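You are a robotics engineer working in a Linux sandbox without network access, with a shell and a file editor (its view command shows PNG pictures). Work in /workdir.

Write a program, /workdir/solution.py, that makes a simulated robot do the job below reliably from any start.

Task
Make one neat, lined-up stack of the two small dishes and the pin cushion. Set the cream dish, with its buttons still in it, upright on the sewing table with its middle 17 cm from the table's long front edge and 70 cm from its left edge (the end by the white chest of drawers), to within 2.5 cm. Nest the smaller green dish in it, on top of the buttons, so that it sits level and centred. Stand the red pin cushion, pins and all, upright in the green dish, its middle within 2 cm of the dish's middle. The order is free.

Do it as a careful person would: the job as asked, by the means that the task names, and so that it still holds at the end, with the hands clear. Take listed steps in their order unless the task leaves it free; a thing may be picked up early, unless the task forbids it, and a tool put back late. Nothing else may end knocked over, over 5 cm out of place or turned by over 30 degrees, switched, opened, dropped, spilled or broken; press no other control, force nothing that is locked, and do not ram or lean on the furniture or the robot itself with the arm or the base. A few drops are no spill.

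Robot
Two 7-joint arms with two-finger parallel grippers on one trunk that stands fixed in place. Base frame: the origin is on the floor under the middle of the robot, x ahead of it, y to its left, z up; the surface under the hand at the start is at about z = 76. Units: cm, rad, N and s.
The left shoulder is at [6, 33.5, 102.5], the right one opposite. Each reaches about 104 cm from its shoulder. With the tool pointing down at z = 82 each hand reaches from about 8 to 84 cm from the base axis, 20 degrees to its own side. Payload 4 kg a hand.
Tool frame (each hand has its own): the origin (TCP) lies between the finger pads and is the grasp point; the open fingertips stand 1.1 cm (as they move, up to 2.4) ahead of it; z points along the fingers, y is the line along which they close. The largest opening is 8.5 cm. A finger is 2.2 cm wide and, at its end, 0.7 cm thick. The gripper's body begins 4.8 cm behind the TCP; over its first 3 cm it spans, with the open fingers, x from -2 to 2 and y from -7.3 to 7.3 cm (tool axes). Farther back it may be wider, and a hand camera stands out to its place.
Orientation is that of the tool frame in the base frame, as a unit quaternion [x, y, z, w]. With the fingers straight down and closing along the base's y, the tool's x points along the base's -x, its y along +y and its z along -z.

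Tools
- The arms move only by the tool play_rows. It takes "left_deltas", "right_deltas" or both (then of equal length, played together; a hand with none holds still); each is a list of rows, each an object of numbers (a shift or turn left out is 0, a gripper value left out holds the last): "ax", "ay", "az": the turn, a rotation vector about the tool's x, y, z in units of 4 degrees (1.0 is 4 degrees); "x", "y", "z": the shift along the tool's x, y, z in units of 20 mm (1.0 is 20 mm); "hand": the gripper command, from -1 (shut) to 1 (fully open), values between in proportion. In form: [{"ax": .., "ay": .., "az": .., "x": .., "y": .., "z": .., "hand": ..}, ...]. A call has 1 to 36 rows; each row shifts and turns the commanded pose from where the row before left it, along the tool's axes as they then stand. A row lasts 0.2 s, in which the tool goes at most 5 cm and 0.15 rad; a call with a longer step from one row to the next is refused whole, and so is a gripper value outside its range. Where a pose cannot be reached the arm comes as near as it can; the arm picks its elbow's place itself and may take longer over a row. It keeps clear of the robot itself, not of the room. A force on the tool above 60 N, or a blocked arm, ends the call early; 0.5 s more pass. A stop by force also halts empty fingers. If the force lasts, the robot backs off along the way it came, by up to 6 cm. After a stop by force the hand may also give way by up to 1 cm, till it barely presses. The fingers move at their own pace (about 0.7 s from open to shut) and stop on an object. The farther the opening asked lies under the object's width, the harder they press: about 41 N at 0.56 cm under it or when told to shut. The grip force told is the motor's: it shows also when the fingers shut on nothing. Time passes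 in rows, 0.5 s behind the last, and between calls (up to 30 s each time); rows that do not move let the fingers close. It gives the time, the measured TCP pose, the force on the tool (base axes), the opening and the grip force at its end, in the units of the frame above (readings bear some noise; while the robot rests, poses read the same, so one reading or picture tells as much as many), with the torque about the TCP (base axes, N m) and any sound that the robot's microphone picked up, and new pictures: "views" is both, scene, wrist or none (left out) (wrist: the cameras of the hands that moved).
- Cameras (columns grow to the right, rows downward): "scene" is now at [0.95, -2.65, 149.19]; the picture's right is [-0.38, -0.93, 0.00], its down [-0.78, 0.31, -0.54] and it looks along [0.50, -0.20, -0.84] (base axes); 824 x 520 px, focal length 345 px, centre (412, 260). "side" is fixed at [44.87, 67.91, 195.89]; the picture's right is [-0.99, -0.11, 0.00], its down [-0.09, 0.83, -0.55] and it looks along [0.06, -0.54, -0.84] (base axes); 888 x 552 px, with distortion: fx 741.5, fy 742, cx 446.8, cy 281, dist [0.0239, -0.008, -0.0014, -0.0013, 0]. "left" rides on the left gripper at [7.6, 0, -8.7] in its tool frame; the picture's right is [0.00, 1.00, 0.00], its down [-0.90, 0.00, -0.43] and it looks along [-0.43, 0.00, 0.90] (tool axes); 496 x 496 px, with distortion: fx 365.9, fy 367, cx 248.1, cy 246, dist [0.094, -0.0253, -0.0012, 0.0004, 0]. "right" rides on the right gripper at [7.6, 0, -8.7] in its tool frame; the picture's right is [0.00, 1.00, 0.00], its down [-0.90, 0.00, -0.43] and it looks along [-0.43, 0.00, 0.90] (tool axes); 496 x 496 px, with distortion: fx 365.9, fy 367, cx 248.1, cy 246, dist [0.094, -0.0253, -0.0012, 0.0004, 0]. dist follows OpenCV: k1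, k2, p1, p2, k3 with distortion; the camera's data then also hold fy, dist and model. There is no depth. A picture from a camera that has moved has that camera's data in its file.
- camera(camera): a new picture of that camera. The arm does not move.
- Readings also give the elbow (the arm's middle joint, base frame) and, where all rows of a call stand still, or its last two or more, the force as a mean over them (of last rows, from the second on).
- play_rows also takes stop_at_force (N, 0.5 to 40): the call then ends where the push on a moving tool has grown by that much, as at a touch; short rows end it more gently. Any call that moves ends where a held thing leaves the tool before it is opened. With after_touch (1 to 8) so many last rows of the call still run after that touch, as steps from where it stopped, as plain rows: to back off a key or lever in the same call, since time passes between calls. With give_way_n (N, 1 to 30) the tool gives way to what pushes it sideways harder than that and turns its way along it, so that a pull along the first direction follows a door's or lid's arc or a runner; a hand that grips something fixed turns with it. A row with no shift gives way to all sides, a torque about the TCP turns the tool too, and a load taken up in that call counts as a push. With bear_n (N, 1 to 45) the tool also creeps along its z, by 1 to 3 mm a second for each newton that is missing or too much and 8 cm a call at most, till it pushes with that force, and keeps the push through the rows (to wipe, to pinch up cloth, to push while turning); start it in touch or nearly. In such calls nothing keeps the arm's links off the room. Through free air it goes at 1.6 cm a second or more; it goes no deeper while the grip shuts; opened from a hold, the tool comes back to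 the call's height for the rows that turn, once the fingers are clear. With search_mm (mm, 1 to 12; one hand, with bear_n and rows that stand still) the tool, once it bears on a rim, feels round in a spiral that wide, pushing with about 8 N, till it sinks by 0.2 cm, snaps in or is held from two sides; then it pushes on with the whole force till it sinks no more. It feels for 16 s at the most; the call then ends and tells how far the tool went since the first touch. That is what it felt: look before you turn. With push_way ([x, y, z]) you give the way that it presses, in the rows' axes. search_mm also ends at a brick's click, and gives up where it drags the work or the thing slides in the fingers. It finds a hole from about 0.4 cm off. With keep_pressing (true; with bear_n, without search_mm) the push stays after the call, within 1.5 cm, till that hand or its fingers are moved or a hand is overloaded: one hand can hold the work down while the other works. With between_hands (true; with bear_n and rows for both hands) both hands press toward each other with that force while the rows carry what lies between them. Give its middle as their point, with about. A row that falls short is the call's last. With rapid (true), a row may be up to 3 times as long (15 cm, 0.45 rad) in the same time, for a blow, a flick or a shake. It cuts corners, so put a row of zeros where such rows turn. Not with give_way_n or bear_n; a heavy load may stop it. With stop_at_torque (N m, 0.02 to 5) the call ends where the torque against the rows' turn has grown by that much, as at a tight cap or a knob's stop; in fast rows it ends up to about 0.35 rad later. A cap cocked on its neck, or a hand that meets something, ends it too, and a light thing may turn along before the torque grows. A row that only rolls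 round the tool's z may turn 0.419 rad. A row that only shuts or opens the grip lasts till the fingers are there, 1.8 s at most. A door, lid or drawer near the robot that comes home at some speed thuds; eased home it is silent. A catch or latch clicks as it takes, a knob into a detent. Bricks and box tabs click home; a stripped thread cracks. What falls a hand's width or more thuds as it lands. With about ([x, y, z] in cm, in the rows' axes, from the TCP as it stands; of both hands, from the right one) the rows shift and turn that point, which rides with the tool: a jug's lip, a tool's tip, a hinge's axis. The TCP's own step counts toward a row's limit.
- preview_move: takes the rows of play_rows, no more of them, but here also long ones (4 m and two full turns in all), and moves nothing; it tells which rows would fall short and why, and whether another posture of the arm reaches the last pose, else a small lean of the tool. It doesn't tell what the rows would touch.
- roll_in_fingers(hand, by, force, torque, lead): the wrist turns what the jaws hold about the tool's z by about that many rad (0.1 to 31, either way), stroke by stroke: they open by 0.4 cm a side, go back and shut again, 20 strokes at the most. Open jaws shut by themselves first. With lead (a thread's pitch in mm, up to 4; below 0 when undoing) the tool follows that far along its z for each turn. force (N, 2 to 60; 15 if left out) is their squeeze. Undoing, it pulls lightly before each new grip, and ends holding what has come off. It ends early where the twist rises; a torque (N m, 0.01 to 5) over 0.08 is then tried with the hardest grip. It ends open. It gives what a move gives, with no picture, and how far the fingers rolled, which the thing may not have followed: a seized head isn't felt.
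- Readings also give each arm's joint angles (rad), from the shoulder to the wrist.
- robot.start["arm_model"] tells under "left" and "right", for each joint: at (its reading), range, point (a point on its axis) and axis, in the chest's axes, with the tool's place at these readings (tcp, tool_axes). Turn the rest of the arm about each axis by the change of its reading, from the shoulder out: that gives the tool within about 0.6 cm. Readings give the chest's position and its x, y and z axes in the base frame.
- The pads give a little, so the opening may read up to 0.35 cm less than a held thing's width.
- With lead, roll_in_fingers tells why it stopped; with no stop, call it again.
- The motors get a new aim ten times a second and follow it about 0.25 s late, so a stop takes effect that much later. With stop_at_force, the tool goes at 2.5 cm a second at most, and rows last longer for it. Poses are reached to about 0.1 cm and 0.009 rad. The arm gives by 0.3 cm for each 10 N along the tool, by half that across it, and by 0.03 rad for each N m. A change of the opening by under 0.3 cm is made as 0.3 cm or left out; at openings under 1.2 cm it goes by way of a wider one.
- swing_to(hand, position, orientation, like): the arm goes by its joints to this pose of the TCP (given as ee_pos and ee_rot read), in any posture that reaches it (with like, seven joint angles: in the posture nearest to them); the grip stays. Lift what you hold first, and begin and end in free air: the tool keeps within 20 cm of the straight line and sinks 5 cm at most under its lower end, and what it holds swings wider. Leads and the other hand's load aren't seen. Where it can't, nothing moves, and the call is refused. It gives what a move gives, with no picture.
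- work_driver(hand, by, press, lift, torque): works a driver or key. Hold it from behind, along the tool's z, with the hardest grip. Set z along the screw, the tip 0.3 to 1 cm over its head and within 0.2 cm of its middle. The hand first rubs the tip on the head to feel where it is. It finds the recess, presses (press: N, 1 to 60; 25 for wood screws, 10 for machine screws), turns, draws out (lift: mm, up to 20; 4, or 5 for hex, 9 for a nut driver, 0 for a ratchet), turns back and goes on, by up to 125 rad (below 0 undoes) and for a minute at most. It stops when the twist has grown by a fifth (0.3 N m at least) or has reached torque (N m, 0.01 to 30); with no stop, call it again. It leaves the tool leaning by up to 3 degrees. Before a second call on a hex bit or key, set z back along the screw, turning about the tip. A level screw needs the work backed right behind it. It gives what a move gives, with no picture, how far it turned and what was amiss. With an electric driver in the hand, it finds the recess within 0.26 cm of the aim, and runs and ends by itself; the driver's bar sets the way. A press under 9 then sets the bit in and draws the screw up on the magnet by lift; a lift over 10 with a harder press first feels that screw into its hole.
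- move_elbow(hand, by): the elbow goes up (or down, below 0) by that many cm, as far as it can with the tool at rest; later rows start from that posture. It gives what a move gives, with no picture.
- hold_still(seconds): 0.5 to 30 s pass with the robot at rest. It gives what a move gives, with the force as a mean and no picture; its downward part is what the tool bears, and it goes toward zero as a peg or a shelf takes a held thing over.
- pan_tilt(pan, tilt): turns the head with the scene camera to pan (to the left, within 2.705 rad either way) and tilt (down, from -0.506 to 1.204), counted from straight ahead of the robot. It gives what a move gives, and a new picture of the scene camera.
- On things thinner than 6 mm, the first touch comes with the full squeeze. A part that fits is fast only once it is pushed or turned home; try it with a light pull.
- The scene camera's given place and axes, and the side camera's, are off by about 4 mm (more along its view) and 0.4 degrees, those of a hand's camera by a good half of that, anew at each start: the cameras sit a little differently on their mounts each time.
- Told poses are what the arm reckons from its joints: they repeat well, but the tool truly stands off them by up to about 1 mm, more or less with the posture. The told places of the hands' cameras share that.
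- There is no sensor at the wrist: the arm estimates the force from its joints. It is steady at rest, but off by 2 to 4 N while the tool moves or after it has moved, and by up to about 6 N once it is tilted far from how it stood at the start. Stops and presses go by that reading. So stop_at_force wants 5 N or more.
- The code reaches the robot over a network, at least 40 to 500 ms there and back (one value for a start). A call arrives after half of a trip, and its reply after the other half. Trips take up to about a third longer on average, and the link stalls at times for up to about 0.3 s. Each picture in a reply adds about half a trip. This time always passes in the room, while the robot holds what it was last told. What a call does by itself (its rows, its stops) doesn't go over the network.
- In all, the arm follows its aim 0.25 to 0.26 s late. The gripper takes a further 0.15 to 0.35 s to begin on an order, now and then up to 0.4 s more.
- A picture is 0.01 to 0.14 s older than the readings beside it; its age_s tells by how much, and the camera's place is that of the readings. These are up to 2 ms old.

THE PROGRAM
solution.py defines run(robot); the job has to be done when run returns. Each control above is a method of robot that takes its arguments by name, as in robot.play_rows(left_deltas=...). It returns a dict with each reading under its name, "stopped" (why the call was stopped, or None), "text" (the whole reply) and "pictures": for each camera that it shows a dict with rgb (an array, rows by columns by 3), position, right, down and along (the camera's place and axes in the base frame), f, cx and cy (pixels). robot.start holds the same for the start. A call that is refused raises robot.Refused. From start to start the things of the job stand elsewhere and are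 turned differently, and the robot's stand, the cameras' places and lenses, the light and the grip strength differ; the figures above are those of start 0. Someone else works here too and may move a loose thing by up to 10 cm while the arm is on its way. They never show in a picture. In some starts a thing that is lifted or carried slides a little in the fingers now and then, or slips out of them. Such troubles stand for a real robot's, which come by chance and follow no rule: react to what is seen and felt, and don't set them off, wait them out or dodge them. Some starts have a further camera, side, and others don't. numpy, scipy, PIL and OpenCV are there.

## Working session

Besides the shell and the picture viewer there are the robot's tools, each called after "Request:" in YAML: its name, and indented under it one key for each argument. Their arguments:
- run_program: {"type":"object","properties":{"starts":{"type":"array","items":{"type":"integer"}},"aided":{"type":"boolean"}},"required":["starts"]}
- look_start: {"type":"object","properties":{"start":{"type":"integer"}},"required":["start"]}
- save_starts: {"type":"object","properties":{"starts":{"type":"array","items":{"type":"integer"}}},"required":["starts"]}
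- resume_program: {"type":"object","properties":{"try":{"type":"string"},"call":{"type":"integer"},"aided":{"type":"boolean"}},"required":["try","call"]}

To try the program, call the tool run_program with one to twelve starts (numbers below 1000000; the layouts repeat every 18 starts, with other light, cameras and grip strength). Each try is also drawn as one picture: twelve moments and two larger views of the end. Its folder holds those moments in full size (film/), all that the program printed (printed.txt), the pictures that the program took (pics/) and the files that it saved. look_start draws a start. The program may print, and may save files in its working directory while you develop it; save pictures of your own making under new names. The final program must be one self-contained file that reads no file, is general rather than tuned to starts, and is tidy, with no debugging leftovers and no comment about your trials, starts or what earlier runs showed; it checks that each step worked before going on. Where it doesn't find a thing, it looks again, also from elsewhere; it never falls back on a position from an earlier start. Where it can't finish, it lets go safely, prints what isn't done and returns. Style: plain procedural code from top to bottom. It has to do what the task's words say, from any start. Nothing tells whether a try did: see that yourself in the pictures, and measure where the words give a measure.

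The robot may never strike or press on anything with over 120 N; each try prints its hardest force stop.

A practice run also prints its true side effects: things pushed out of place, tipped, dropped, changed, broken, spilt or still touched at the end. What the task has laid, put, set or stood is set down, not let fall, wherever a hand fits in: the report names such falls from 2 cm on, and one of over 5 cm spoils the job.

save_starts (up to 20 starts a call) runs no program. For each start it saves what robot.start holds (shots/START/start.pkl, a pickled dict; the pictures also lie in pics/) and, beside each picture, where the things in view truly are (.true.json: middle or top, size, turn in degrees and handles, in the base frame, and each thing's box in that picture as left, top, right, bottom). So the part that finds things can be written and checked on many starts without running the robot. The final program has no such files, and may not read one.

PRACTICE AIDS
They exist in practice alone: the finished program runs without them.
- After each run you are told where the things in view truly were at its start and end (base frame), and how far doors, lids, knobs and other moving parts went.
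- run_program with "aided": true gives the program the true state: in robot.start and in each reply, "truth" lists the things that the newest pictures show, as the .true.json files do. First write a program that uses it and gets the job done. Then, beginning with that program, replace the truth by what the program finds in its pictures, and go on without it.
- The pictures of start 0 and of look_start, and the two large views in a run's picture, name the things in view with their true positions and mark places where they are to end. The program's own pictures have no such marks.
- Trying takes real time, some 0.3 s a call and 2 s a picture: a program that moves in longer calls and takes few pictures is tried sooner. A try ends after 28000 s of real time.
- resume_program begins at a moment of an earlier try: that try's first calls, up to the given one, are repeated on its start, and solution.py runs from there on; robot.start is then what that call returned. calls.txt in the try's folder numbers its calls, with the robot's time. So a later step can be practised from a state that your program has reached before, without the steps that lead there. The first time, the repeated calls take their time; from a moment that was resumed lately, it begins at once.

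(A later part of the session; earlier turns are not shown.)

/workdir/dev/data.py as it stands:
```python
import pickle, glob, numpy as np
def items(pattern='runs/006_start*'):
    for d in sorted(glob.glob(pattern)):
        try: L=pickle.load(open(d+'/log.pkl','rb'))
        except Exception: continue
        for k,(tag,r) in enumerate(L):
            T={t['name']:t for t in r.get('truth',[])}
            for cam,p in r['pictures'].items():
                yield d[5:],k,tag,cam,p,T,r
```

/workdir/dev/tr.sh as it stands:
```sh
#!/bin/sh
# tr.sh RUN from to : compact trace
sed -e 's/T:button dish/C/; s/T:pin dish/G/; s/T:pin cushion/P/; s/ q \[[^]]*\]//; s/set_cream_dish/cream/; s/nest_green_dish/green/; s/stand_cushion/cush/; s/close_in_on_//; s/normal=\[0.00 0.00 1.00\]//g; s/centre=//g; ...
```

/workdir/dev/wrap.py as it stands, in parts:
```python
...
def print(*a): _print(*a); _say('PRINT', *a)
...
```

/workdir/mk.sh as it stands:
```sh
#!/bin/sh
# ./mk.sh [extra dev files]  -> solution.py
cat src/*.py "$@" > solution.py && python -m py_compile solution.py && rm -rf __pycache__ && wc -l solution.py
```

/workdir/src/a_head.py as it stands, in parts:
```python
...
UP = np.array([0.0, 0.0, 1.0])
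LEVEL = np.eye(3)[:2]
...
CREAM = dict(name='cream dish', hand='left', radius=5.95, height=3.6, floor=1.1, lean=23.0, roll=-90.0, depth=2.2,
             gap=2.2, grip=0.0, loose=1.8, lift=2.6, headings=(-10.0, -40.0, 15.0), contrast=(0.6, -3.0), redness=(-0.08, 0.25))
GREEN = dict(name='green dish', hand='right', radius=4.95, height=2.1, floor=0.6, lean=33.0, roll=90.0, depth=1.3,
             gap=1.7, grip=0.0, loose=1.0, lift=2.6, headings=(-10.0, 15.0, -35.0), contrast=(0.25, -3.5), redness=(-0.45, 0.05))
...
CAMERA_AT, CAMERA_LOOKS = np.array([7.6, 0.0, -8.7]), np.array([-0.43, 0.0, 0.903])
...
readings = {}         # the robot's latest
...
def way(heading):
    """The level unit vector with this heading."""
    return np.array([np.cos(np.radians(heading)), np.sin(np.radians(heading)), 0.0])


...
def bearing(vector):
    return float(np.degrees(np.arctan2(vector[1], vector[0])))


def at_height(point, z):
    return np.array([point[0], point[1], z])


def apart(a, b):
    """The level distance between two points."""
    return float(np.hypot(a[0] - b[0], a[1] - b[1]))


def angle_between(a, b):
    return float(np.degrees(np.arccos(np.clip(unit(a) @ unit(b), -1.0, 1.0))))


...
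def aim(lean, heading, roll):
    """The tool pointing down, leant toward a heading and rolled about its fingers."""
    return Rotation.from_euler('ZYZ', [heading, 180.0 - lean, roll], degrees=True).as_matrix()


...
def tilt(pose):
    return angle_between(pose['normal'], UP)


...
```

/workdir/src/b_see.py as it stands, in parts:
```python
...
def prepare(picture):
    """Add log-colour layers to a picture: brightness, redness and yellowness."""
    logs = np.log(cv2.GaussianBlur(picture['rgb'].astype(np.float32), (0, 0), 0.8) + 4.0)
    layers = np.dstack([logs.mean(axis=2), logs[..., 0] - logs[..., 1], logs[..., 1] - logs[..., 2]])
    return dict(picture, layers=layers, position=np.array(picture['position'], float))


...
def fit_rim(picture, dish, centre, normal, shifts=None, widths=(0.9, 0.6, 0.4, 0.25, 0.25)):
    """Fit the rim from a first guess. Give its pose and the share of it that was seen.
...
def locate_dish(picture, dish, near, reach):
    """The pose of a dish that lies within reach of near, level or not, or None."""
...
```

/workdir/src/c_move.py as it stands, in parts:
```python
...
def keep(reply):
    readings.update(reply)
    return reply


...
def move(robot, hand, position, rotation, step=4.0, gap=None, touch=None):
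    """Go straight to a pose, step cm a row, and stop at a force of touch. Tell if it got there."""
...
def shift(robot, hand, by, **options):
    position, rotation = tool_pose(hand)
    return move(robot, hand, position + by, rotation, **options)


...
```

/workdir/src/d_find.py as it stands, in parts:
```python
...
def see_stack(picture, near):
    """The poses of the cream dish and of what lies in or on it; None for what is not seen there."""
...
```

```bash
cd /workdir; dev/tr.sh 017_start4 26 36 | cut -c1-150;  dev/tr.sh 017_start4 66 76 | cut -c1-150; dev/tr.sh 017_start4 106 116 | cut -c1-190; for d in runs/01[0-7]_*; do echo -n "$(basename $d):"; grep "pic#" $d/trace.txt | tail -1 | sed 's/.*T:pin dish \[[^]]*\] \(t[0-9]*\).*/\1/' | cut -c1-4 | tr '\n' ' '; done
```

```text
26 pic#10 left C [76.0, 19.0, 77.8] t0 G [67.5, -21.2, 77.1] t0 P [81.4, -23.5, 78.3] t0
27 46.5 cream>take>close_fingers>grip l [70.21, 20.19, 79.78] F [0.8, -0.3, 1.2] gap 0.63 24.6 
28 pic#11 left C [76.0, 19.1, 77.8] t0 G [67.5, -21.2, 77.1] t0 P [81.4, -23.5, 78.3] t0
 close_fingers -> {[-0.08 -5.39 2.50] n[0.00 -0.39 -0.92]}
29 48.5 cream>take l [70.19, 20.19, 82.32] F [1.0, 0.1, -1.9] gap 1.05 4.0 
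30 pic#12 left C [75.9, 19.1, 79.9] t3 G [67.5, -21.2, 77.1] t0 P [81.4, -23.5, 78.3] t0
 measure_slide -> ([-0.06 0.19 1.53], 0.66)
PRINT The cream dish has slid in the fingers; putting it down to take it anew.
31 51.1 cream>take>put_down l [70.27, 20.16, 79.98] F [0.6, 0.0, 0.6] gap 0.63 25.0 
32 52.3 cream>take>put_down>loosen>grip l [70.22, 20.18, 79.82] F [0.7, -0.6, -0.5] gap 1.81 0.1 
33 54.5 cream>take>put_down>back_off l [69.05, 20.43, 82.65] F [0.1, 0.1, -0.8] gap 1.81 0.1 
34 55.7 cream>take>put_down>back_off l [67.18, 20.71, 87.25] F [0.8, 0.4, 0.0] gap 1.81 0.1 
35 57.6 cream>park>draw_back l [67.12, 20.66, 100.03] F [0.0, -1.0, 0.1] gap 8.48 0.1 
36 59.4 cream>park>draw_back l [47.9, 20.7, 99.92] F [0.9, 0.6, -0.3] gap 8.48 0.1 
66 pic#26 left C [43.5, 2.7, 80.4] t1 G [67.5, -21.2, 77.1] t0 P [81.4, -23.5, 78.3] t0
 measure_slide -> ([0.00 0.02 0.28], 0.78)
67 96.9 cream>carry l [37.6, 5.81, 82.61] F [0.9, 0.5, -1.6] gap 0.63 24.2 
68 pic#27 left C [38.1, -0.1, 80.3] t1 G [67.5, -21.2, 77.1] t0 P [81.4, -23.5, 78.3] t0
 measure_slide -> ([0.00 0.02 0.28], 0.81)
69 100.0 cream>put_down l [37.61, 5.78, 80.02] F [-1.2, 1.0, 0.4] gap 0.63 24.7 stopped in row 10 (left hand): the force on the tool changed by as muc
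70 101.2 cream>put_down>loosen>grip l [37.62, 5.77, 80.02] F [-0.6, 0.7, 0.0] gap 1.81 0.1 
71 103.4 cream>put_down>back_off l [37.5, 6.94, 82.79] F [-0.3, 0.6, -1.4] gap 1.81 0.0 
72 104.6 cream>put_down>back_off l [37.29, 8.94, 87.35] F [0.4, -0.2, 0.0] gap 1.81 0.1 
73 106.0 cream>park>draw_back l [37.28, 8.9, 100.03] F [0.3, -0.6, -1.2] gap 8.53 0.1 
74 110.6 cream>park>swing l [28.03, 50.03, 108.05] F [1.7, 0.5, -0.7] gap 8.53 0.1 
75 115.0 survey>look_down_at r [32.89, 0.11, 98.07] F [0.6, 0.5, 0.0] gap 8.53 0.1 
76 pic#28 right C [38.2, -0.2, 77.8] t0 G [67.5, -21.2, 77.1] t0 P [81.4, -23.5, 78.3] t0
 locate_dish -> {[37.88 -0.22 79.85] n[-0.01 -0.01 1.00] share=1.00}
 locate_cushion -> None
 locate_dish -> None
 see_stack -> ({[37.88 -0.22 79.60] share=1.00}, None, None)
106 149.1 green>bring_over_stack>bring_over_stack>carry r [37.71, -4.98, 83.95] F [0.9, 0.1, -2.1] gap 0.61 24.1 
107 pic#44 right C [38.2, -0.2, 77.8] t0 G [38.2, 0.4, 82.0] t1 P [81.4, -23.5, 78.3] t0
 measure_slide -> ([-0.02 0.00 0.00], 0.82)
108 151.3 green r [37.77, -4.7, 81.94] F [1.4, 0.4, -1.2] gap 0.61 24.5 
109 152.5 green>loosen>grip r [37.77, -4.75, 81.94] F [0.4, -0.1, -1.2] gap 1.01 0.6 
110 154.7 green>back_off r [37.61, -6.35, 84.42] F [1.4, 1.9, -2.0] gap 1.01 0.1 
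111 155.9 green>back_off r [37.38, -9.1, 88.7] F [1.4, 0.3, -1.8] gap 1.01 0.1 
112 157.6 green>park>draw_back r [37.42, -9.05, 100.03] F [1.9, -0.1, -1.9] gap 8.48 0.0 
113 167.7 green>park>swing r [27.98, -49.95, 108.0] F [2.6, -0.1, -0.3] gap 8.48 0.0 
114 172.1 survey>look_down_at r [32.58, 0.21, 98.27] F [1.2, 0.4, 0.4] gap 8.48 0.0 
115 pic#45 right C [38.2, -0.1, 77.8] t0 G [38.1, -0.1, 78.3] t4 P [81.4, -23.5, 78.3] t0
 locate_dish -> {[37.87 -0.17 79.86] n[-0.01 -0.01 1.00] share=1.00}
 locate_cushion -> None
 see_stack -> ({[37.87 -0.17 79.60] share=1.00}, {[37.85 -0.23 79.46] n[-0.01 -0.01 1.00] share=1.00}, None)
116 176.3 survey>park>swing r [27.99, -50.0, 108.02] F [2.4, 0.2, -0.9] gap 8.48 0.0 
 steps_left -> (stand the pin cushion)
010_start12:t0 010_start14:t0 010_start15:t0 010_start16:t0 010_start17:t0 010_start3:t0 010_start8:t0 010_start9:t0 011_start0:t0 011_start1:t0 011_start2:t2 011_start4:t0 012_start0:t0 012_start2:t0 012_start4:t0 012_start5:t0 012_start6:t0 013_start0:t1 013_start13:t0 013_start4:t0 013_start5:t0 014_start0:015_start0:t0 015_start20:t0 015_start21:t0 015_start5:t0 016_start0:t0 016_start13:t0 016_start4:t0 016_start6:t0 017_start0:t0 017_start13:t0 017_start4:t4 017_start6:t0 grep: runs/014_start0/trace.txt: No such file or directory
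```

```bash
cd /workdir; python - <<'EOF'
import pickle, numpy as np, cv2
L=pickle.load(open('runs/017_start4/log.pkl','rb'))[1:]
ims=[]
for i in (28,45,88):
    tag,r=L[i]; p=list(r['pictures'].values())[0]
    im=p['rgb'][148:348,148:348]; ims.append(cv2.resize(im,(440,440),interpolation=cv2.INTER_CUBIC))
    print(i,[(t['name'],t['centre'],t.get('tilt')) for t in r['truth'] if t['name'] in('button','pin dish','button dish')])
cv2.imwrite('v/a.png',np.hstack(ims)[...,::-1])
L=pickle.load(open('runs/017_start0/log.pkl','rb'))[1:]
for tag,r in L:
    if 'survey' in tag: print(tag,[(t['centre'],t.get('tilt')) for t in r['truth'] if t['name'] in('button',)])
print([t for t in r['truth'] if t['name']=='pin dish'])
EOF
```

```text
28 [('button dish', [38.2, -0.2, 77.8], 0), ('pin dish', [67.5, -21.2, 77.1], 0), ('button', [36.2, -2.2, 76.9], 0), ('button', [36.9, 1.1, 76.9], 0), ('button', [38.3, -1.4, 76.9], 0), ('button', [38.4, -3.4, 77.1], 10), ('button', [39.6, 1.1, 76.9], 0), ('button', [40.5, -2.4, 76.9], 0)]
45 [('button dish', [38.2, -0.1, 77.8], 0), ('pin dish', [38.1, -0.1, 78.3], 4), ('button', [36.9, 1.2, 76.9], 3), ('button', [36.1, -2.1, 76.9], 0), ('button', [38.5, -3.3, 77.2], 1), ('button', [38.3, -1.3, 76.9], 0), ('button', [39.6, 1.1, 76.9], 0), ('button', [40.5, -2.3, 76.9], 0)]
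88 [('button dish', [38.2, -0.1, 77.8], 0), ('pin dish', [37.9, -0.2, 78.3], 4)]
15 survey>look_down_at []
19 survey>seek>look_around []
53 survey>look_down_at [([35.6, -0.8, 76.9], 0), ([36.6, 1.8, 76.9], 0), ([37.8, -0.2, 76.9], 0), ([37.7, -2.5, 76.9], 0), ([39.3, 1.7, 76.9], 0), ([40.0, -1.0, 76.9], 0)]
93 survey>look_down_at [([35.6, -0.7, 76.9], 0), ([36.6, 1.9, 76.9], 0), ([37.9, -0.1, 76.9], 0), ([37.7, -2.5, 76.9], 0), ([39.4, 1.7, 76.9], 0), ([40.0, -1.0, 76.9], 0)]
128 survey>look_down_at [([35.6, -0.7, 76.9], 0), ([36.6, 1.9, 76.9], 0), ([37.9, -0.1, 76.9], 0), ([37.7, -2.5, 76.9], 0), ([39.4, 1.7, 76.9], 0), ([40.0, -1.0, 76.9], 0)]
179 survey>look_down_at []
[{'name': 'pin dish', 'centre': [37.4, -0.1, 78.2], 'size': [10.0, 9.8, 2.2], 'yaw': -88.0, 'tilt': 0, 'foot_top_z': [77.0, 79.3]}]
```

View /workdir/v/a.png

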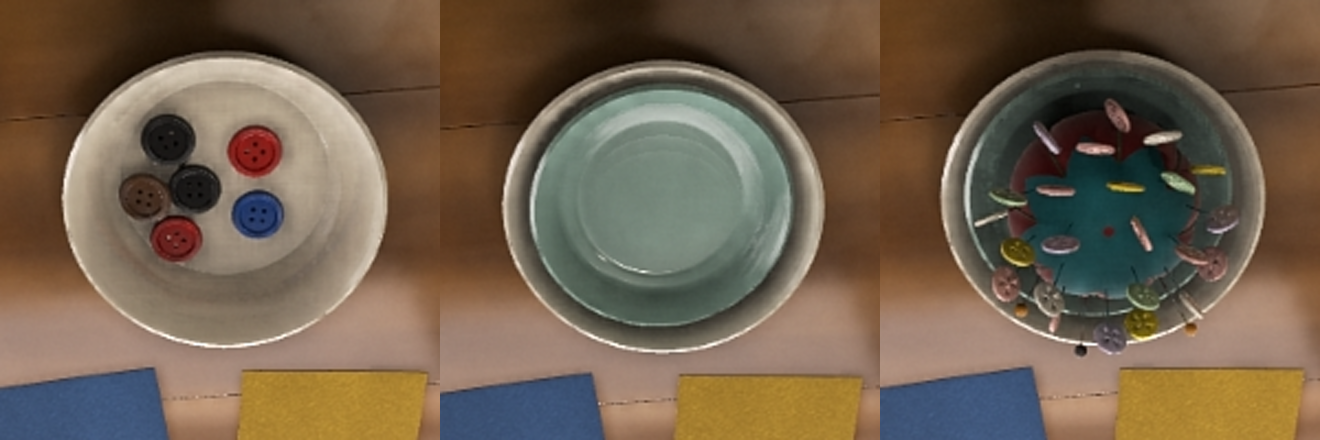

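```bash
cd /workdir; python dev/mkfault.py "{6:[('drop','cushion',12)], 0:[('off','green',[0,2.5,0])], 13:[('off','green',[3.5,0,0])], 5:[('off','green',[0,-3,0])]}" && ./mk.sh dev/wrap.py dev/fault.py
```

```text
1150 solution.py
```

Request:
run_program:
  starts: [6,0,13,5]
  aided: true

```text
start 6: the program ran to its end; ended at 368 s after 177 calls; force stops 0; side effects: none; picture: runs/018_start6/film.png
truly, at the start (base frame, cm): button dish middle [85.7, 16.6, 77.8], turned -97.0 degrees; sewing table top [43.5, -45.0, 76.0], turned -90.0 degrees; pin dish middle [79.2, -23.7, 77.1], turned 79.0 degrees; pin cushion middle [91.4, -28.4, 78.3], turned -90.0 degrees; needle air button middle [79.6, -39.0, 98.3], slid to -0.0 (shut 0.0, open 0.3); needle bar middle [82.1, -43.8, 92.7], slid to 0.0 (shut 0.0, open 2.5); woven swatch middle [64.0, -13.1, 76.1], its own corners [[57.4, -9.1, 76.1], [58.0, -17.6, 76.1], [70.5, -17.0, 76.1], [69.9, -8.6, 76.1]], 100% lying open; red tension dial middle [79.1, -52.2, 102.6], turned to -0.0 degrees (shut -60.0, open 60.0); foot pressure dial middle [85.8, -34.3, 101.8], turned to -0.0 degrees (shut -60.0, open 60.0); feed dog middle [82.0, -43.5, 86.9], slid to 0.0 (shut -0.3, open 0.3); green tension dial middle [79.1, -54.8, 102.6], turned to -0.0 degrees (shut -60.0, open 60.0); presser foot middle [83.9, -43.6, 88.7], slid to -0.0 (shut -0.1, open 0.5); yellow tension dial middle [79.1, -57.5, 102.6], turned to -0.0 degrees (shut -60.0, open 60.0); pink thread middle [86.7, -44.5, 107.5]; blue tension dial middle [79.1, -60.1, 102.6], turned to -0.0 degrees (shut -60.0, open 60.0); front cover middle [71.7, -58.0, 78.6], turned to 90.0 degrees (shut 0.0, open 90.0)
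truly, at the end (base frame, cm): button dish middle [48.1, -5.2, 77.8], turned -174.0 degrees; sewing table top [43.5, -45.0, 76.0], turned -90.0 degrees; pin dish middle [47.9, -5.3, 78.2], turned 171.0 degrees; pin cushion middle [48.0, -5.0, 80.0], turned 85.0 degrees
truly, parts that move: needle air button slides from 0 (shut) to 3 (open) mm: -0 at the start, -0 to -0 on the way, -0 at the end; needle bar slides from 0 (shut) to 25 (open) mm: 0 at the start, 0 to 0 on the way, 0 at the end; red tension dial turns from -60 (shut) to 60 (open) degrees: -0 at the start, -0 to -0 on the way, -0 at the end; foot pressure dial turns from -60 (shut) to 60 (open) degrees: -0 at the start, -0 to -0 on the way, -0 at the end; feed dog slides from -3 (shut) to 3 (open) mm: 0 at the start, 0 to 0 on the way, 0 at the end; green tension dial turns from -60 (shut) to 60 (open) degrees: -0 at the start, -0 to -0 on the way, -0 at the end; presser foot slides from -1 (shut) to 5 (open) mm: -0 at the start, -0 to -0 on the way, -0 at the end; yellow tension dial turns from -60 (shut) to 60 (open) degrees: -0 at the start, -0 to -0 on the way, -0 at the end
FAULT ('drop', 'cushion', 12) at 9.7
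The pin cushion has slipped out of the fingers.
Done: the cream dish is 0.2 cm from its place, the green dish 0.2 cm and the cushion 0.4 cm off centre.

start 0: the program ran to its end; ended at 209 s after 142 calls; force stops 0; side effects: none; picture: runs/018_start0/film.png
truly, at the start (base frame, cm): button dish middle [76.0, 19.0, 77.8], turned -90.0 degrees; sewing table top [33.5, -40.0, 76.0], turned -90.0 degrees; pin dish middle [67.9, -17.4, 77.1], turned 172.0 degrees; pin cushion middle [81.4, -23.5, 78.3], turned -90.0 degrees; jersey swatch middle [54.0, 14.4, 76.0], its own corners [[47.5, 18.5, 76.0], [47.9, 10.0, 76.0], [60.4, 10.3, 76.0], [60.0, 18.8, 76.0]], 100% lying open; fabric offcut middle [54.5, 22.2, 76.1], its own corners [[49.7, 23.2, 76.1], [50.1, 20.8, 76.1], [59.3, 21.3, 76.1], [58.8, 23.8, 76.1]], 100% lying open; fabric offcut middle [54.4, 26.1, 76.1], its own corners [[50.0, 28.3, 76.1], [49.8, 25.8, 76.1], [58.8, 24.0, 76.1], [59.0, 26.5, 76.1]], 100% lying open; tailors chalk middle [65.3, 13.5, 76.3], turned -90.0 degrees; tailors chalk middle [65.3, 19.6, 76.3], turned -60.0 degrees; woven swatch middle [54.5, 3.4, 76.1], its own corners [[48.6, 8.3, 76.1], [47.9, -0.1, 76.1], [60.3, -1.5, 76.1], [61.0, 6.9, 76.1]], 100% lying open; tweezers middle [63.8, -2.0, 76.4], turned -90.0 degrees; needle air button middle [69.6, -34.0, 98.3], slid to -0.0 (shut 0.0, open 0.3); tweezer leg middle [63.2, -1.2, 76.4], turned to -0.0 degrees (shut 0.0, open 5.0); lint brush middle [67.1, 1.8, 76.5], turned -85.0 degrees; button middle [73.8, 18.3, 76.9], turned 110.0 degrees; button middle [74.6, 20.9, 76.9], turned 60.0 degrees
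truly, at the end (base frame, cm): button dish middle [37.9, -0.3, 77.8], turned -164.0 degrees; sewing table top [33.5, -40.0, 76.0], turned -90.0 degrees; pin dish middle [37.6, -0.4, 78.2], turned -85.0 degrees; pin cushion middle [37.3, 0.1, 80.0], turned 39.0 degrees; green tension dial middle [69.0, -49.9, 102.6], turned to -0.0 degrees (shut -60.0, open 60.0); yellow tension dial middle [69.0, -52.5, 102.6], turned to -0.0 degrees (shut -60.0, open 60.0); red tension dial middle [69.0, -47.2, 102.6], turned to -0.0 degrees (shut -60.0, open 60.0); blue tension dial middle [69.0, -55.1, 102.6], turned to -0.0 degrees (shut -60.0, open 60.0); pedal middle [54.2, -70.0, 79.7], turned to -0.0 degrees (shut 0.0, open 12.0); front cover middle [61.7, -53.0, 78.6], turned to 90.0 degrees (shut 0.0, open 90.0)
truly, parts that move: needle air button slides from 0 (shut) to 3 (open) mm: -0 at the start, -0 to -0 on the way, -0 at the end; tweezer leg turns from 0 (shut) to 5 (open) degrees: -0 at the start, -0 to -0 on the way, -0 at the end; foot pressure dial turns from -60 (shut) to 60 (open) degrees: -0 at the start, -0 to -0 on the way, -0 at the end; red tension dial turns from -60 (shut) to 60 (open) degrees: -0 at the start, -0 to -0 on the way, -0 at the end; green tension dial turns from -60 (shut) to 60 (open) degrees: -0 at the start, -0 to -0 on the way, -0 at the end; feed dog slides from -3 (shut) to 3 (open) mm: 0 at the start, 0 to 0 on the way, 0 at the end; presser foot slides from -1 (shut) to 5 (open) mm: -0 at the start, -0 to -0 on the way, -0 at the end; yellow tension dial turns from -60 (shut) to 60 (open) degrees: -0 at the start, -0 to -0 on the way, -0 at the end
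FAULT ('off', 'green', [0, 2.5, 0])
Done: the cream dish is 0.3 cm from its place, the green dish 0.2 cm and the cushion 0.6 cm off centre.

start 13: the program ran to its end; ended at 235 s after 141 calls; force stops 0; side effects: none; picture: runs/018_start13/film.png
truly, at the start (base frame, cm): button dish middle [81.0, 24.0, 77.8], turned -90.0 degrees; sewing table top [38.5, -35.0, 76.0], turned -90.0 degrees; pin dish middle [72.6, -11.3, 77.1], turned 1.0 degrees; pin cushion middle [86.4, -18.5, 78.3], turned -90.0 degrees; needle air button middle [74.6, -29.0, 98.3], slid to -0.0 (shut 0.0, open 0.3); jersey swatch middle [59.0, 19.4, 76.0], its own corners [[52.5, 23.5, 76.0], [52.9, 15.0, 76.0], [65.4, 15.3, 76.0], [65.0, 23.8, 76.0]], 100% lying open; fabric offcut middle [59.5, 27.2, 76.1], its own corners [[54.7, 28.2, 76.1], [55.1, 25.8, 76.1], [64.3, 26.3, 76.1], [63.8, 28.8, 76.1]], 100% lying open; fabric offcut middle [59.4, 31.1, 76.1], its own corners [[55.0, 33.3, 76.1], [54.8, 30.8, 76.1], [63.8, 29.0, 76.1], [64.0, 31.5, 76.1]], 100% lying open; red tension dial middle [74.0, -42.2, 102.6], turned to -0.0 degrees (shut -60.0, open 60.0); woven swatch middle [59.5, 8.4, 76.1], its own corners [[53.6, 13.3, 76.1], [52.9, 4.9, 76.1], [65.3, 3.5, 76.1], [66.0, 11.9, 76.1]], 100% lying open; foot pressure dial middle [80.8, -24.3, 101.8], turned to -0.0 degrees (shut -60.0, open 60.0); green tension dial middle [74.0, -44.9, 102.6], turned to -0.0 degrees (shut -60.0, open 60.0); tailors chalk middle [70.3, 24.6, 76.3], turned -60.0 degrees; tailors chalk middle [70.3, 18.5, 76.3], turned -90.0 degrees; feed dog middle [77.0, -33.5, 86.9], slid to 0.0 (shut -0.3, open 0.3); presser foot middle [78.8, -33.6, 88.7], slid to -0.0 (shut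 -0.1, open 0.5)
truly, at the end (base frame, cm): button dish middle [43.4, 4.9, 77.8], turned -167.0 degrees; sewing table top [38.5, -35.0, 76.0], turned -90.0 degrees; pin dish middle [43.2, 4.7, 78.2], turned 113.0 degrees; pin cushion middle [43.1, 4.6, 80.0], turned 37.0 degrees; pedal middle [59.2, -65.0, 79.7], turned to -0.0 degrees (shut 0.0, open 12.0)
truly, parts that move: needle air button slides from 0 (shut) to 3 (open) mm: -0 at the start, -0 to -0 on the way, -0 at the end; red tension dial turns from -60 (shut) to 60 (open) degrees: -0 at the start, -0 to -0 on the way, -0 at the end; foot pressure dial turns from -60 (shut) to 60 (open) degrees: -0 at the start, -0 to -0 on the way, -0 at the end; green tension dial turns from -60 (shut) to 60 (open) degrees: -0 at the start, -0 to -0 on the way, -0 at the end; feed dog slides from -3 (shut) to 3 (open) mm: 0 at the start, 0 to 0 on the way, 0 at the end; presser foot slides from -1 (shut) to 5 (open) mm: -0 at the start, -0 to -0 on the way, -0 at the end; yellow tension dial turns from -60 (shut) to 60 (open) degrees: -0 at the start, -0 to -0 on the way, -0 at the end; blue tension dial turns from -60 (shut) to 60 (open) degrees: -0 at the start, -0 to -0 on the way, -0 at the end
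FAULT ('off', 'green', [3.5, 0, 0])
Done: the cream dish is 0.0 cm from its place, the green dish 0.3 cm and the cushion 0.3 cm off centre.

start 5: the program ran to its end; ended at 236 s after 144 calls; force stops 0; side effects: none; picture: runs/018_start5/film.png
truly, at the start (base frame, cm): button dish middle [86.0, 19.0, 77.8], turned -90.0 degrees; sewing table top [43.5, -40.0, 76.0], turned -90.0 degrees; pin dish middle [77.6, -17.0, 77.1], turned 57.0 degrees; pin cushion middle [91.4, -23.5, 78.3], turned -90.0 degrees; woven swatch middle [64.0, -8.1, 76.1], its own corners [[57.4, -4.1, 76.1], [58.0, -12.6, 76.1], [70.5, -12.0, 76.1], [69.9, -3.6, 76.1]], 100% lying open; woven swatch middle [64.5, 3.4, 76.1], its own corners [[58.6, 8.3, 76.1], [57.9, -0.1, 76.1], [70.3, -1.5, 76.1], [71.0, 6.9, 76.1]], 100% lying open
truly, at the end (base frame, cm): button dish middle [48.3, 0.1, 77.8], turned -170.0 degrees; sewing table top [43.5, -40.0, 76.0], turned -90.0 degrees; pin dish middle [48.2, -0.2, 78.2], turned 167.0 degrees; pin cushion middle [48.1, 0.4, 80.0], turned 38.0 degrees
truly, parts that move: tweezer leg turns from 0 (shut) to 5 (open) degrees: -0 at the start, -0 to -0 on the way, -0 at the end; needle air button slides from 0 (shut) to 3 (open) mm: -0 at the start, -0 to -0 on the way, -0 at the end; foot pressure dial turns from -60 (shut) to 60 (open) degrees: -0 at the start, -0 to -0 on the way, -0 at the end
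FAULT ('off', 'green', [0, -3, 0])
Done: the cream dish is 0.6 cm from its place, the green dish 0.2 cm and the cushion 0.6 cm off centre.
```

```bash
cd /workdir; python dev/dig.py '018_*' | cut -c1-300; for s in 0 13 5; do dev/tr.sh 018_start$s 80 96 | grep -B7 -A0 "green>loosen" | grep -v measure| tail -3 | cut -c1-150; dev/tr.sh 018_start$s 86 96 | grep -A1 "survey>look" | tail -1| cut -c1-100; done
```

```text
018_start0 e0.90 e0.99 goal [37.88 0.03] 19>set the c 55>nest the  69"T ('off', 'green', [0, 2.5, 0])" 86 STOP(G) 94>stand the 142>)
018_start13 e0.99 e1.00 goal [43.22 4.91] 18>set the c 51>nest the  65"T ('off', 'green', [3.5, 0, 0])" 82 STOP(G) 91>stand the 141>)
018_start5 e0.98 e1.00 goal [48.46 -0.05] 19>set the c 54>nest the  68"T ('off', 'green', [0, -3, 0])" 85 STOP(G) 93>stand the 144>)
018_start6 e0.97 e1.00 goal [48.02 -5.16] 19>set the c 55>nest the  98>stand the 132"T ('drop', 'cushion', 12) at 9.7" 135"pin cushion has slipped out of the finge" 144>stand the 177>)
86 111.4 green r [37.43, -2.31, 82.57] F [-1.1, 2.7, 0.0] gap 0.59 39.2 stopped in row 7 (right hand): the force on the tool changed by as much as was
 NOT ARRIVED, wanted [37.41 -2.24 81.95]
87 112.6 green>loosen>grip r [37.44, -2.32, 82.55] F [-0.9, 2.5, 0.3] gap 0.99 0.8 
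93 pic#37 right C [37.9, -0.3, 77.8] t0 G [37.9, -0.4, 78.2] t0 P [81.4, -23.5, 78.3] t0
82 124.6 green r [46.32, -0.33, 82.59] F [-2.6, 0.5, 1.8] gap 0.51 23.5 stopped in row 7 (right hand): the force on the tool changed by as much as was
 NOT ARRIVED, wanted [46.29 -0.24 81.95]
83 126.0 green>loosen>grip r [46.3, -0.44, 82.6] F [-2.4, 0.5, -0.1] gap 1.04 1.0 
89 pic#36 right C [43.5, 4.9, 77.8] t0 G [43.3, 5.0, 78.2] t0 P [86.4, -18.5, 78.3] t0
85 134.7 green r [47.74, -7.77, 82.68] F [1.2, 3.3, 0.9] gap 0.55 38.7 stopped in row 7 (right hand): the force on the tool changed by as much as was 
 NOT ARRIVED, wanted [47.68 -7.78 81.95]
86 136.1 green>loosen>grip r [47.74, -7.8, 82.7] F [1.6, 3.5, 0.5] gap 0.99 0.3 
92 pic#37 right C [48.3, 0.1, 77.8] t0 G [48.5, 0.4, 78.2] t0 P [91.4, -23.5, 78.3] t0
```

```bash
cd /workdir; cat dev/load.py; cat > dev/t_tilt.py <<'EOF'
import glob,pickle
for _f in sorted(glob.glob('/workdir/src/*.py')): exec(open(_f).read())
for d in sorted(glob.glob('/workdir/runs/01[0-8]_*')):
    try: L=pickle.load(open(d+'/log.pkl','rb'))[1:]
    except Exception: continue
    out=[]
    for tag,r in L:
        if 'survey>look_down_at' not in tag: continue
        T={t['name']:t for t in r['truth']}
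        if 'pin dish' not in T or 'button dish' not in T or apart(T['pin dish']['centre'],T['button dish']['centre'])>3: continue
        cu='pin cushion' in T and apart(T['pin cushion']['centre'],T['button dish']['centre'])<3
        p=prepare(r['pictures']['right'])
        cream=locate_dish(p,CREAM,at_height(T['button dish']['centre'],79.6),12.)
        seat = cream['centre'] + (CREAM['floor'] + GREEN['height'] - CREAM['height']) * cream['normal']
        g = fit_rim(p, GREEN, seat, cream['normal'], LEVEL, widths=(0.6, 0.35, 0.25))
        f = fit_rim(p, GREEN, g['centre'], cream['normal'], widths=(0.35, 0.25,0.25))
        out.append('%s t%d fit %.1f (%.2f/%.2f)'%('P' if cu else '-',T['pin dish']['tilt'],angle_between(f['normal'],cream['normal']),g['share'],f['share']))
    print(d[-11:],' | '.join(out[:1]+out[-1:]))
EOF
python dev/t_tilt.py
```

```text
import sys, glob
sys.path.insert(0,'/workdir/dev')
from data import items
for _f in sorted(glob.glob('/workdir/src/[abcd]_*.py')): exec(open(_f).read())
np.set_printoptions(precision=2, suppress=True, linewidth=200)
010_start12 - t0 fit 0.6 (0.99/1.00) | P t0 fit 1.5 (0.82/0.88)
010_start14 - t0 fit 0.3 (1.00/1.00) | P t0 fit 1.1 (0.93/0.93)
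010_start15 - t0 fit 1.0 (1.00/1.00) | P t0 fit 1.0 (0.78/0.79)
010_start16 - t0 fit 0.8 (1.00/1.00) | P t0 fit 1.8 (0.85/0.88)
010_start17 - t0 fit 0.6 (1.00/1.00) | P t0 fit 0.5 (0.86/0.88)
/010_start3 - t0 fit 0.7 (1.00/1.00) | P t0 fit 0.9 (0.89/0.89)
/010_start8 - t0 fit 1.2 (0.99/1.00) | P t0 fit 1.2 (0.89/0.93)
/010_start9 - t0 fit 0.1 (1.00/1.00) | P t0 fit 0.3 (0.90/0.92)
/011_start0 - t0 fit 1.2 (1.00/1.00) | - t0 fit 0.4 (0.99/1.00)
/011_start1 
/011_start2 
/011_start4 - t0 fit 0.4 (1.00/1.00) | - t0 fit 0.8 (0.99/1.00)
/012_start0 - t0 fit 0.7 (0.97/1.00) | P t0 fit 0.7 (0.83/0.83)
/012_start2 - t0 fit 0.3 (1.00/1.00) | P t0 fit 0.3 (0.78/0.79)
/012_start4 - t0 fit 0.6 (1.00/1.00) | - t0 fit 0.9 (1.00/1.00)
/012_start5 - t0 fit 0.5 (0.99/1.00) | P t0 fit 1.2 (0.82/0.85)
/012_start6 - t0 fit 0.3 (0.99/1.00) | P t0 fit 0.4 (0.85/0.88)
/013_start0 - t0 fit 0.4 (1.00/1.00) | P t1 fit 2.2 (0.81/0.76)
013_start13 - t0 fit 0.4 (1.00/1.00) | P t0 fit 1.3 (0.85/0.82)
/013_start4 - t0 fit 0.8 (0.99/1.00) | P t0 fit 0.6 (0.83/0.83)
/013_start5 - t0 fit 1.0 (0.97/1.00) | P t0 fit 0.9 (0.85/0.86)
/015_start0 - t0 fit 0.8 (0.96/1.00) | P t0 fit 0.7 (0.90/0.92)
015_start20 - t0 fit 0.1 (0.99/1.00) | P t0 fit 0.9 (0.85/0.88)
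015_start21 - t0 fit 0.5 (1.00/1.00) | P t0 fit 0.5 (0.88/0.88)
/015_start5 - t0 fit 1.2 (0.97/1.00) | P t0 fit 1.4 (0.83/0.81)
/016_start0 - t0 fit 0.6 (1.00/1.00) | P t0 fit 0.6 (0.86/0.88)
016_start13 - t0 fit 0.2 (1.00/1.00) | - t0 fit 0.3 (1.00/1.00)
/016_start4 - t0 fit 0.8 (1.00/1.00) | P t0 fit 0.8 (0.86/0.83)
/016_start6 - t0 fit 0.2 (1.00/1.00) | P t0 fit 1.0 (0.88/0.83)
/017_start0 - t0 fit 0.7 (1.00/1.00) | P t0 fit 1.4 (0.85/0.86)
017_start13 - t0 fit 0.4 (1.00/0.99) | P t0 fit 0.8 (0.89/0.92)
/017_start4 - t4 fit 4.3 (0.99/1.00) | P t4 fit 4.1 (0.82/0.82)
/017_start6 - t0 fit 0.3 (1.00/1.00) | - t0 fit 0.1 (1.00/1.00)
/018_start0 - t0 fit 0.5 (1.00/1.00) | P t0 fit 0.8 (0.89/0.90)
018_start13 - t0 fit 1.1 (0.96/1.00) | P t0 fit 1.5 (0.85/0.86)
/018_start5 - t0 fit 1.1 (0.93/1.00) | P t0 fit 1.8 (0.81/0.89)
/018_start6 - t0 fit 1.3 (1.00/1.00) | P t0 fit 0.4 (0.86/0.86)
```

```bash
cd /workdir; cat > dev/e6.py <<'EOF'

def _see(robot, near):
    r = robot.camera(camera='right') if False else None
    rotation = aim(0.0, 85.0, 90.0)
    move(robot, 'right', near - rotation @ (CAMERA_AT + 30 * CAMERA_LOOKS), rotation)
    r = robot.camera(camera='right'); p = prepare(r['pictures']['right'])
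    print([(t['name'][:3], t['centre'], t['tilt']) for t in r['truth'] if t['name'] in ('button', 'pin dish', 'button dish') and apart(t['centre'], near) < 8])
    cream, green, _ = see_stack(p, near)
    green = fit_rim(p, GREEN, green['centre'], UP, widths=(0.35, 0.25, 0.25))
    print('tilt %.1f toward %.0f' % (tilt(green), bearing(green['normal'])))
    return cream, green

def run(robot):
    keep(robot.start); keep(robot.hold_still(seconds=0.5))
    near = np.array([38.0, 0.0, 79.6])
    for force, radius in ((10.0, 0.0), (8.0, 0.7), (15.0, 0.7)):
        cream, green = _see(robot, near)
        rotation = aim(0.0, 85.0, 90.0)
        spot = green['centre'] - 1.5 * way(bearing(green['normal']))
        move(robot, 'right', at_height(spot, 83.0), rotation, gap=0.0)
        move(robot, 'right', at_height(spot, 79.5), rotation, step=0.3, touch=6.0)
        print('touch at', readings['right_ee_pos'], readings['right_contact_force'])
        angles = np.radians(np.arange(0, 1081, 40))
        xy = radius * np.c_[np.cos(angles), np.sin(angles)]
        xy = np.diff(np.vstack([[0, 0], xy, [0, 0]]), axis=0) / 2
        r = keep(robot.play_rows(right_deltas=[dict(x=float(x), y=float(y)) for x, y in xy], bear_n=force))
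        print(r['stopped'], r['right_ee_pos'], r['right_contact_force'])
        shift(robot, 'right', 6 * UP, step=1.0)
    _see(robot, near)
EOF
./mk.sh dev/e6.py
```

```text
1103 solution.py
```

Request:
resume_program:
  try: "017_start4"
  call: 116
  aided: true

```text
start 4: the program ran to its end; ended at 227 s after 21 calls; force stops 0; side effects: none; picture: runs/019_start4/film.png
truly, at the start (base frame, cm): button dish middle [76.0, 19.0, 77.8], turned -90.0 degrees; sewing table top [33.5, -40.0, 76.0], turned -90.0 degrees; pin dish middle [67.5, -21.2, 77.1], turned -166.0 degrees; pin cushion middle [81.4, -23.5, 78.3], turned -90.0 degrees; needle air button middle [69.6, -34.0, 98.3], slid to -0.0 (shut 0.0, open 0.3); red tension dial middle [69.0, -47.2, 102.6], turned to -0.0 degrees (shut -60.0, open 60.0); needle bar middle [72.1, -38.8, 92.7], slid to 0.0 (shut 0.0, open 2.5); foot pressure dial middle [75.8, -29.3, 101.8], turned to -0.0 degrees (shut -60.0, open 60.0); green tension dial middle [69.0, -49.9, 102.6], turned to -0.0 degrees (shut -60.0, open 60.0); feed dog middle [72.0, -38.5, 86.9], slid to 0.0 (shut -0.3, open 0.3); presser foot middle [73.8, -38.6, 88.7], slid to -0.0 (shut -0.1, open 0.5); yellow tension dial middle [69.0, -52.5, 102.6], turned to -0.0 degrees (shut -60.0, open 60.0); pink thread middle [76.7, -39.5, 107.5]; woven swatch middle [54.0, -8.1, 76.1], its own corners [[47.4, -4.1, 76.1], [48.0, -12.6, 76.1], [60.5, -12.0, 76.1], [59.9, -3.6, 76.1]], 100% lying open; blue tension dial middle [69.0, -55.1, 102.6], turned to -0.0 degrees (shut -60.0, open 60.0); jersey swatch middle [54.0, 14.4, 76.0], its own corners [[47.5, 18.5, 76.0], [47.9, 10.0, 76.0], [60.4, 10.3, 76.0], [60.0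, 18.8, 76.0]], 100% lying open
truly, at the end (base frame, cm): button dish middle [38.2, 0.4, 77.8], turned -164.0 degrees; sewing table top [33.5, -40.0, 76.0], turned -90.0 degrees; pin dish middle [38.0, 0.2, 78.2], turned -61.0 degrees; pin cushion middle [81.4, -23.5, 78.3], turned -90.0 degrees; button middle [36.1, -1.5, 76.9], turned -161.0 degrees; button middle [36.9, 1.8, 76.9], turned 38.0 degrees; button middle [38.3, -0.5, 76.9], turned 84.0 degrees; button middle [38.4, -2.7, 76.9], turned -107.0 degrees; button middle [39.7, 1.7, 76.9], turned -14.0 degrees; button middle [40.4, -1.8, 76.9], turned -56.0 degrees; woven swatch middle [54.5, 3.4, 76.1], its own corners [[48.6, 8.3, 76.1], [47.9, -0.1, 76.1], [60.3, -1.5, 76.1], [61.0, 6.9, 76.1]], 100% lying open; woven swatch middle [54.0, -8.1, 76.1], its own corners [[47.4, -4.1, 76.1], [48.0, -12.6, 76.1], [60.5, -12.0, 76.1], [59.9, -3.6, 76.1]], 100% lying open; jersey swatch middle [54.0, 14.4, 76.0], its own corners [[47.5, 18.5, 76.0], [47.9, 10.0, 76.0], [60.4, 10.3, 76.0], [60.0, 18.8, 76.0]], 100% lying open; tweezer leg middle [63.2, -1.2, 76.4], turned to -0.0 degrees (shut 0.0, open 5.0); fabric offcut middle [54.5, 22.2, 76.1], its own corners [[49.7, 23.2, 76.1], [50.1, 20.8, 76.1], [59.3, 21.3, 76.1], [58.8, 23.8, 76.1]], 100% lying open; tweezers middle [63.8, -2.0, 76.4], turned -90.0 degrees
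truly, parts that move: needle air button slides from 0 (shut) to 3 (open) mm: -0 at the start, -0 to -0 on the way, -0 at the end; red tension dial turns from -60 (shut) to 60 (open) degrees: -0 at the start, -0 to -0 on the way, -0 at the end; needle bar slides from 0 (shut) to 25 (open) mm: 0 at the start, 0 to 0 on the way, 0 at the end; foot pressure dial turns from -60 (shut) to 60 (open) degrees: -0 at the start, -0 to -0 on the way, -0 at the end; green tension dial turns from -60 (shut) to 60 (open) degrees: -0 at the start, -0 to -0 on the way, -0 at the end; feed dog slides from -3 (shut) to 3 (open) mm: 0 at the start, 0 to 0 on the way, 0 at the end; presser foot slides from -1 (shut) to 5 (open) mm: -0 at the start, -0 to -0 on the way, -0 at the end; yellow tension dial turns from -60 (shut) to 60 (open) degrees: -0 at the start, -0 to -0 on the way, -0 at the end
[('but', [38.2, -0.1, 77.8], 0), ('pin', [38.1, -0.1, 78.3], 4), ('but', [36.9, 1.2, 76.9], 3), ('but', [36.1, -2.1, 76.9], 0), ('but', [38.5, -3.3, 77.2], 1), ('but', [38.3, -1.3, 76.9], 0), ('but', [39.6, 1.1, 76.9], 0), ('but', [40.5, -2.3, 76.9], 0)]
tilt 3.6 toward 94
touch at [37.92, -1.68, 80.47] [2.1, 0.4, 0.4]
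None [37.96, -1.53, 80.45] [1.6, -0.4, 9.5]
[('but', [38.2, -0.1, 77.8], 0), ('pin', [38.1, 0.0, 78.3], 4), ('but', [36.9, 1.2, 76.9], 1), ('but', [36.2, -2.1, 76.9], 0), ('but', [38.5, -3.2, 77.2], 0), ('but', [38.3, -1.3, 76.9], 0), ('but', [39.7, 1.2, 76.9], 1), ('but', [40.5, -2.3, 76.9], 0)]
tilt 3.8 toward 106
touch at [38.27, -1.41, 80.45] [2.1, 0.3, 1.7]
None [38.34, -1.43, 80.1] [1.1, -0.1, 9.6]
[('but', [37.9, 0.1, 77.8], 0), ('pin', [38.0, 0.1, 78.2], 0), ('but', [35.8, -1.9, 76.9], 0), ('but', [36.7, 1.4, 76.9], 0), ('but', [38.0, -0.8, 76.9], 0), ('but', [38.1, -3.1, 76.9], 0), ('but', [39.4, 1.3, 76.9], 0), ('but', [40.2, -2.1, 76.9], 0)]
tilt 0.7 toward 173
touch at [39.27, -0.24, 80.14] [0.9, -0.6, 0.8]
None [39.26, -0.19, 80.12] [-0.5, -3.8, 18.2]
[('but', [38.2, 0.4, 77.8], 0), ('pin', [38.0, 0.2, 78.2], 0), ('but', [36.1, -1.5, 76.9], 0), ('but', [36.9, 1.8, 76.9], 0), ('but', [38.3, -0.5, 76.9], 0), ('but', [38.4, -2.7, 76.9], 0), ('but', [39.7, 1.7, 76.9], 0), ('but', [40.4, -1.8, 76.9], 0)]
tilt 0.8 toward 92
```

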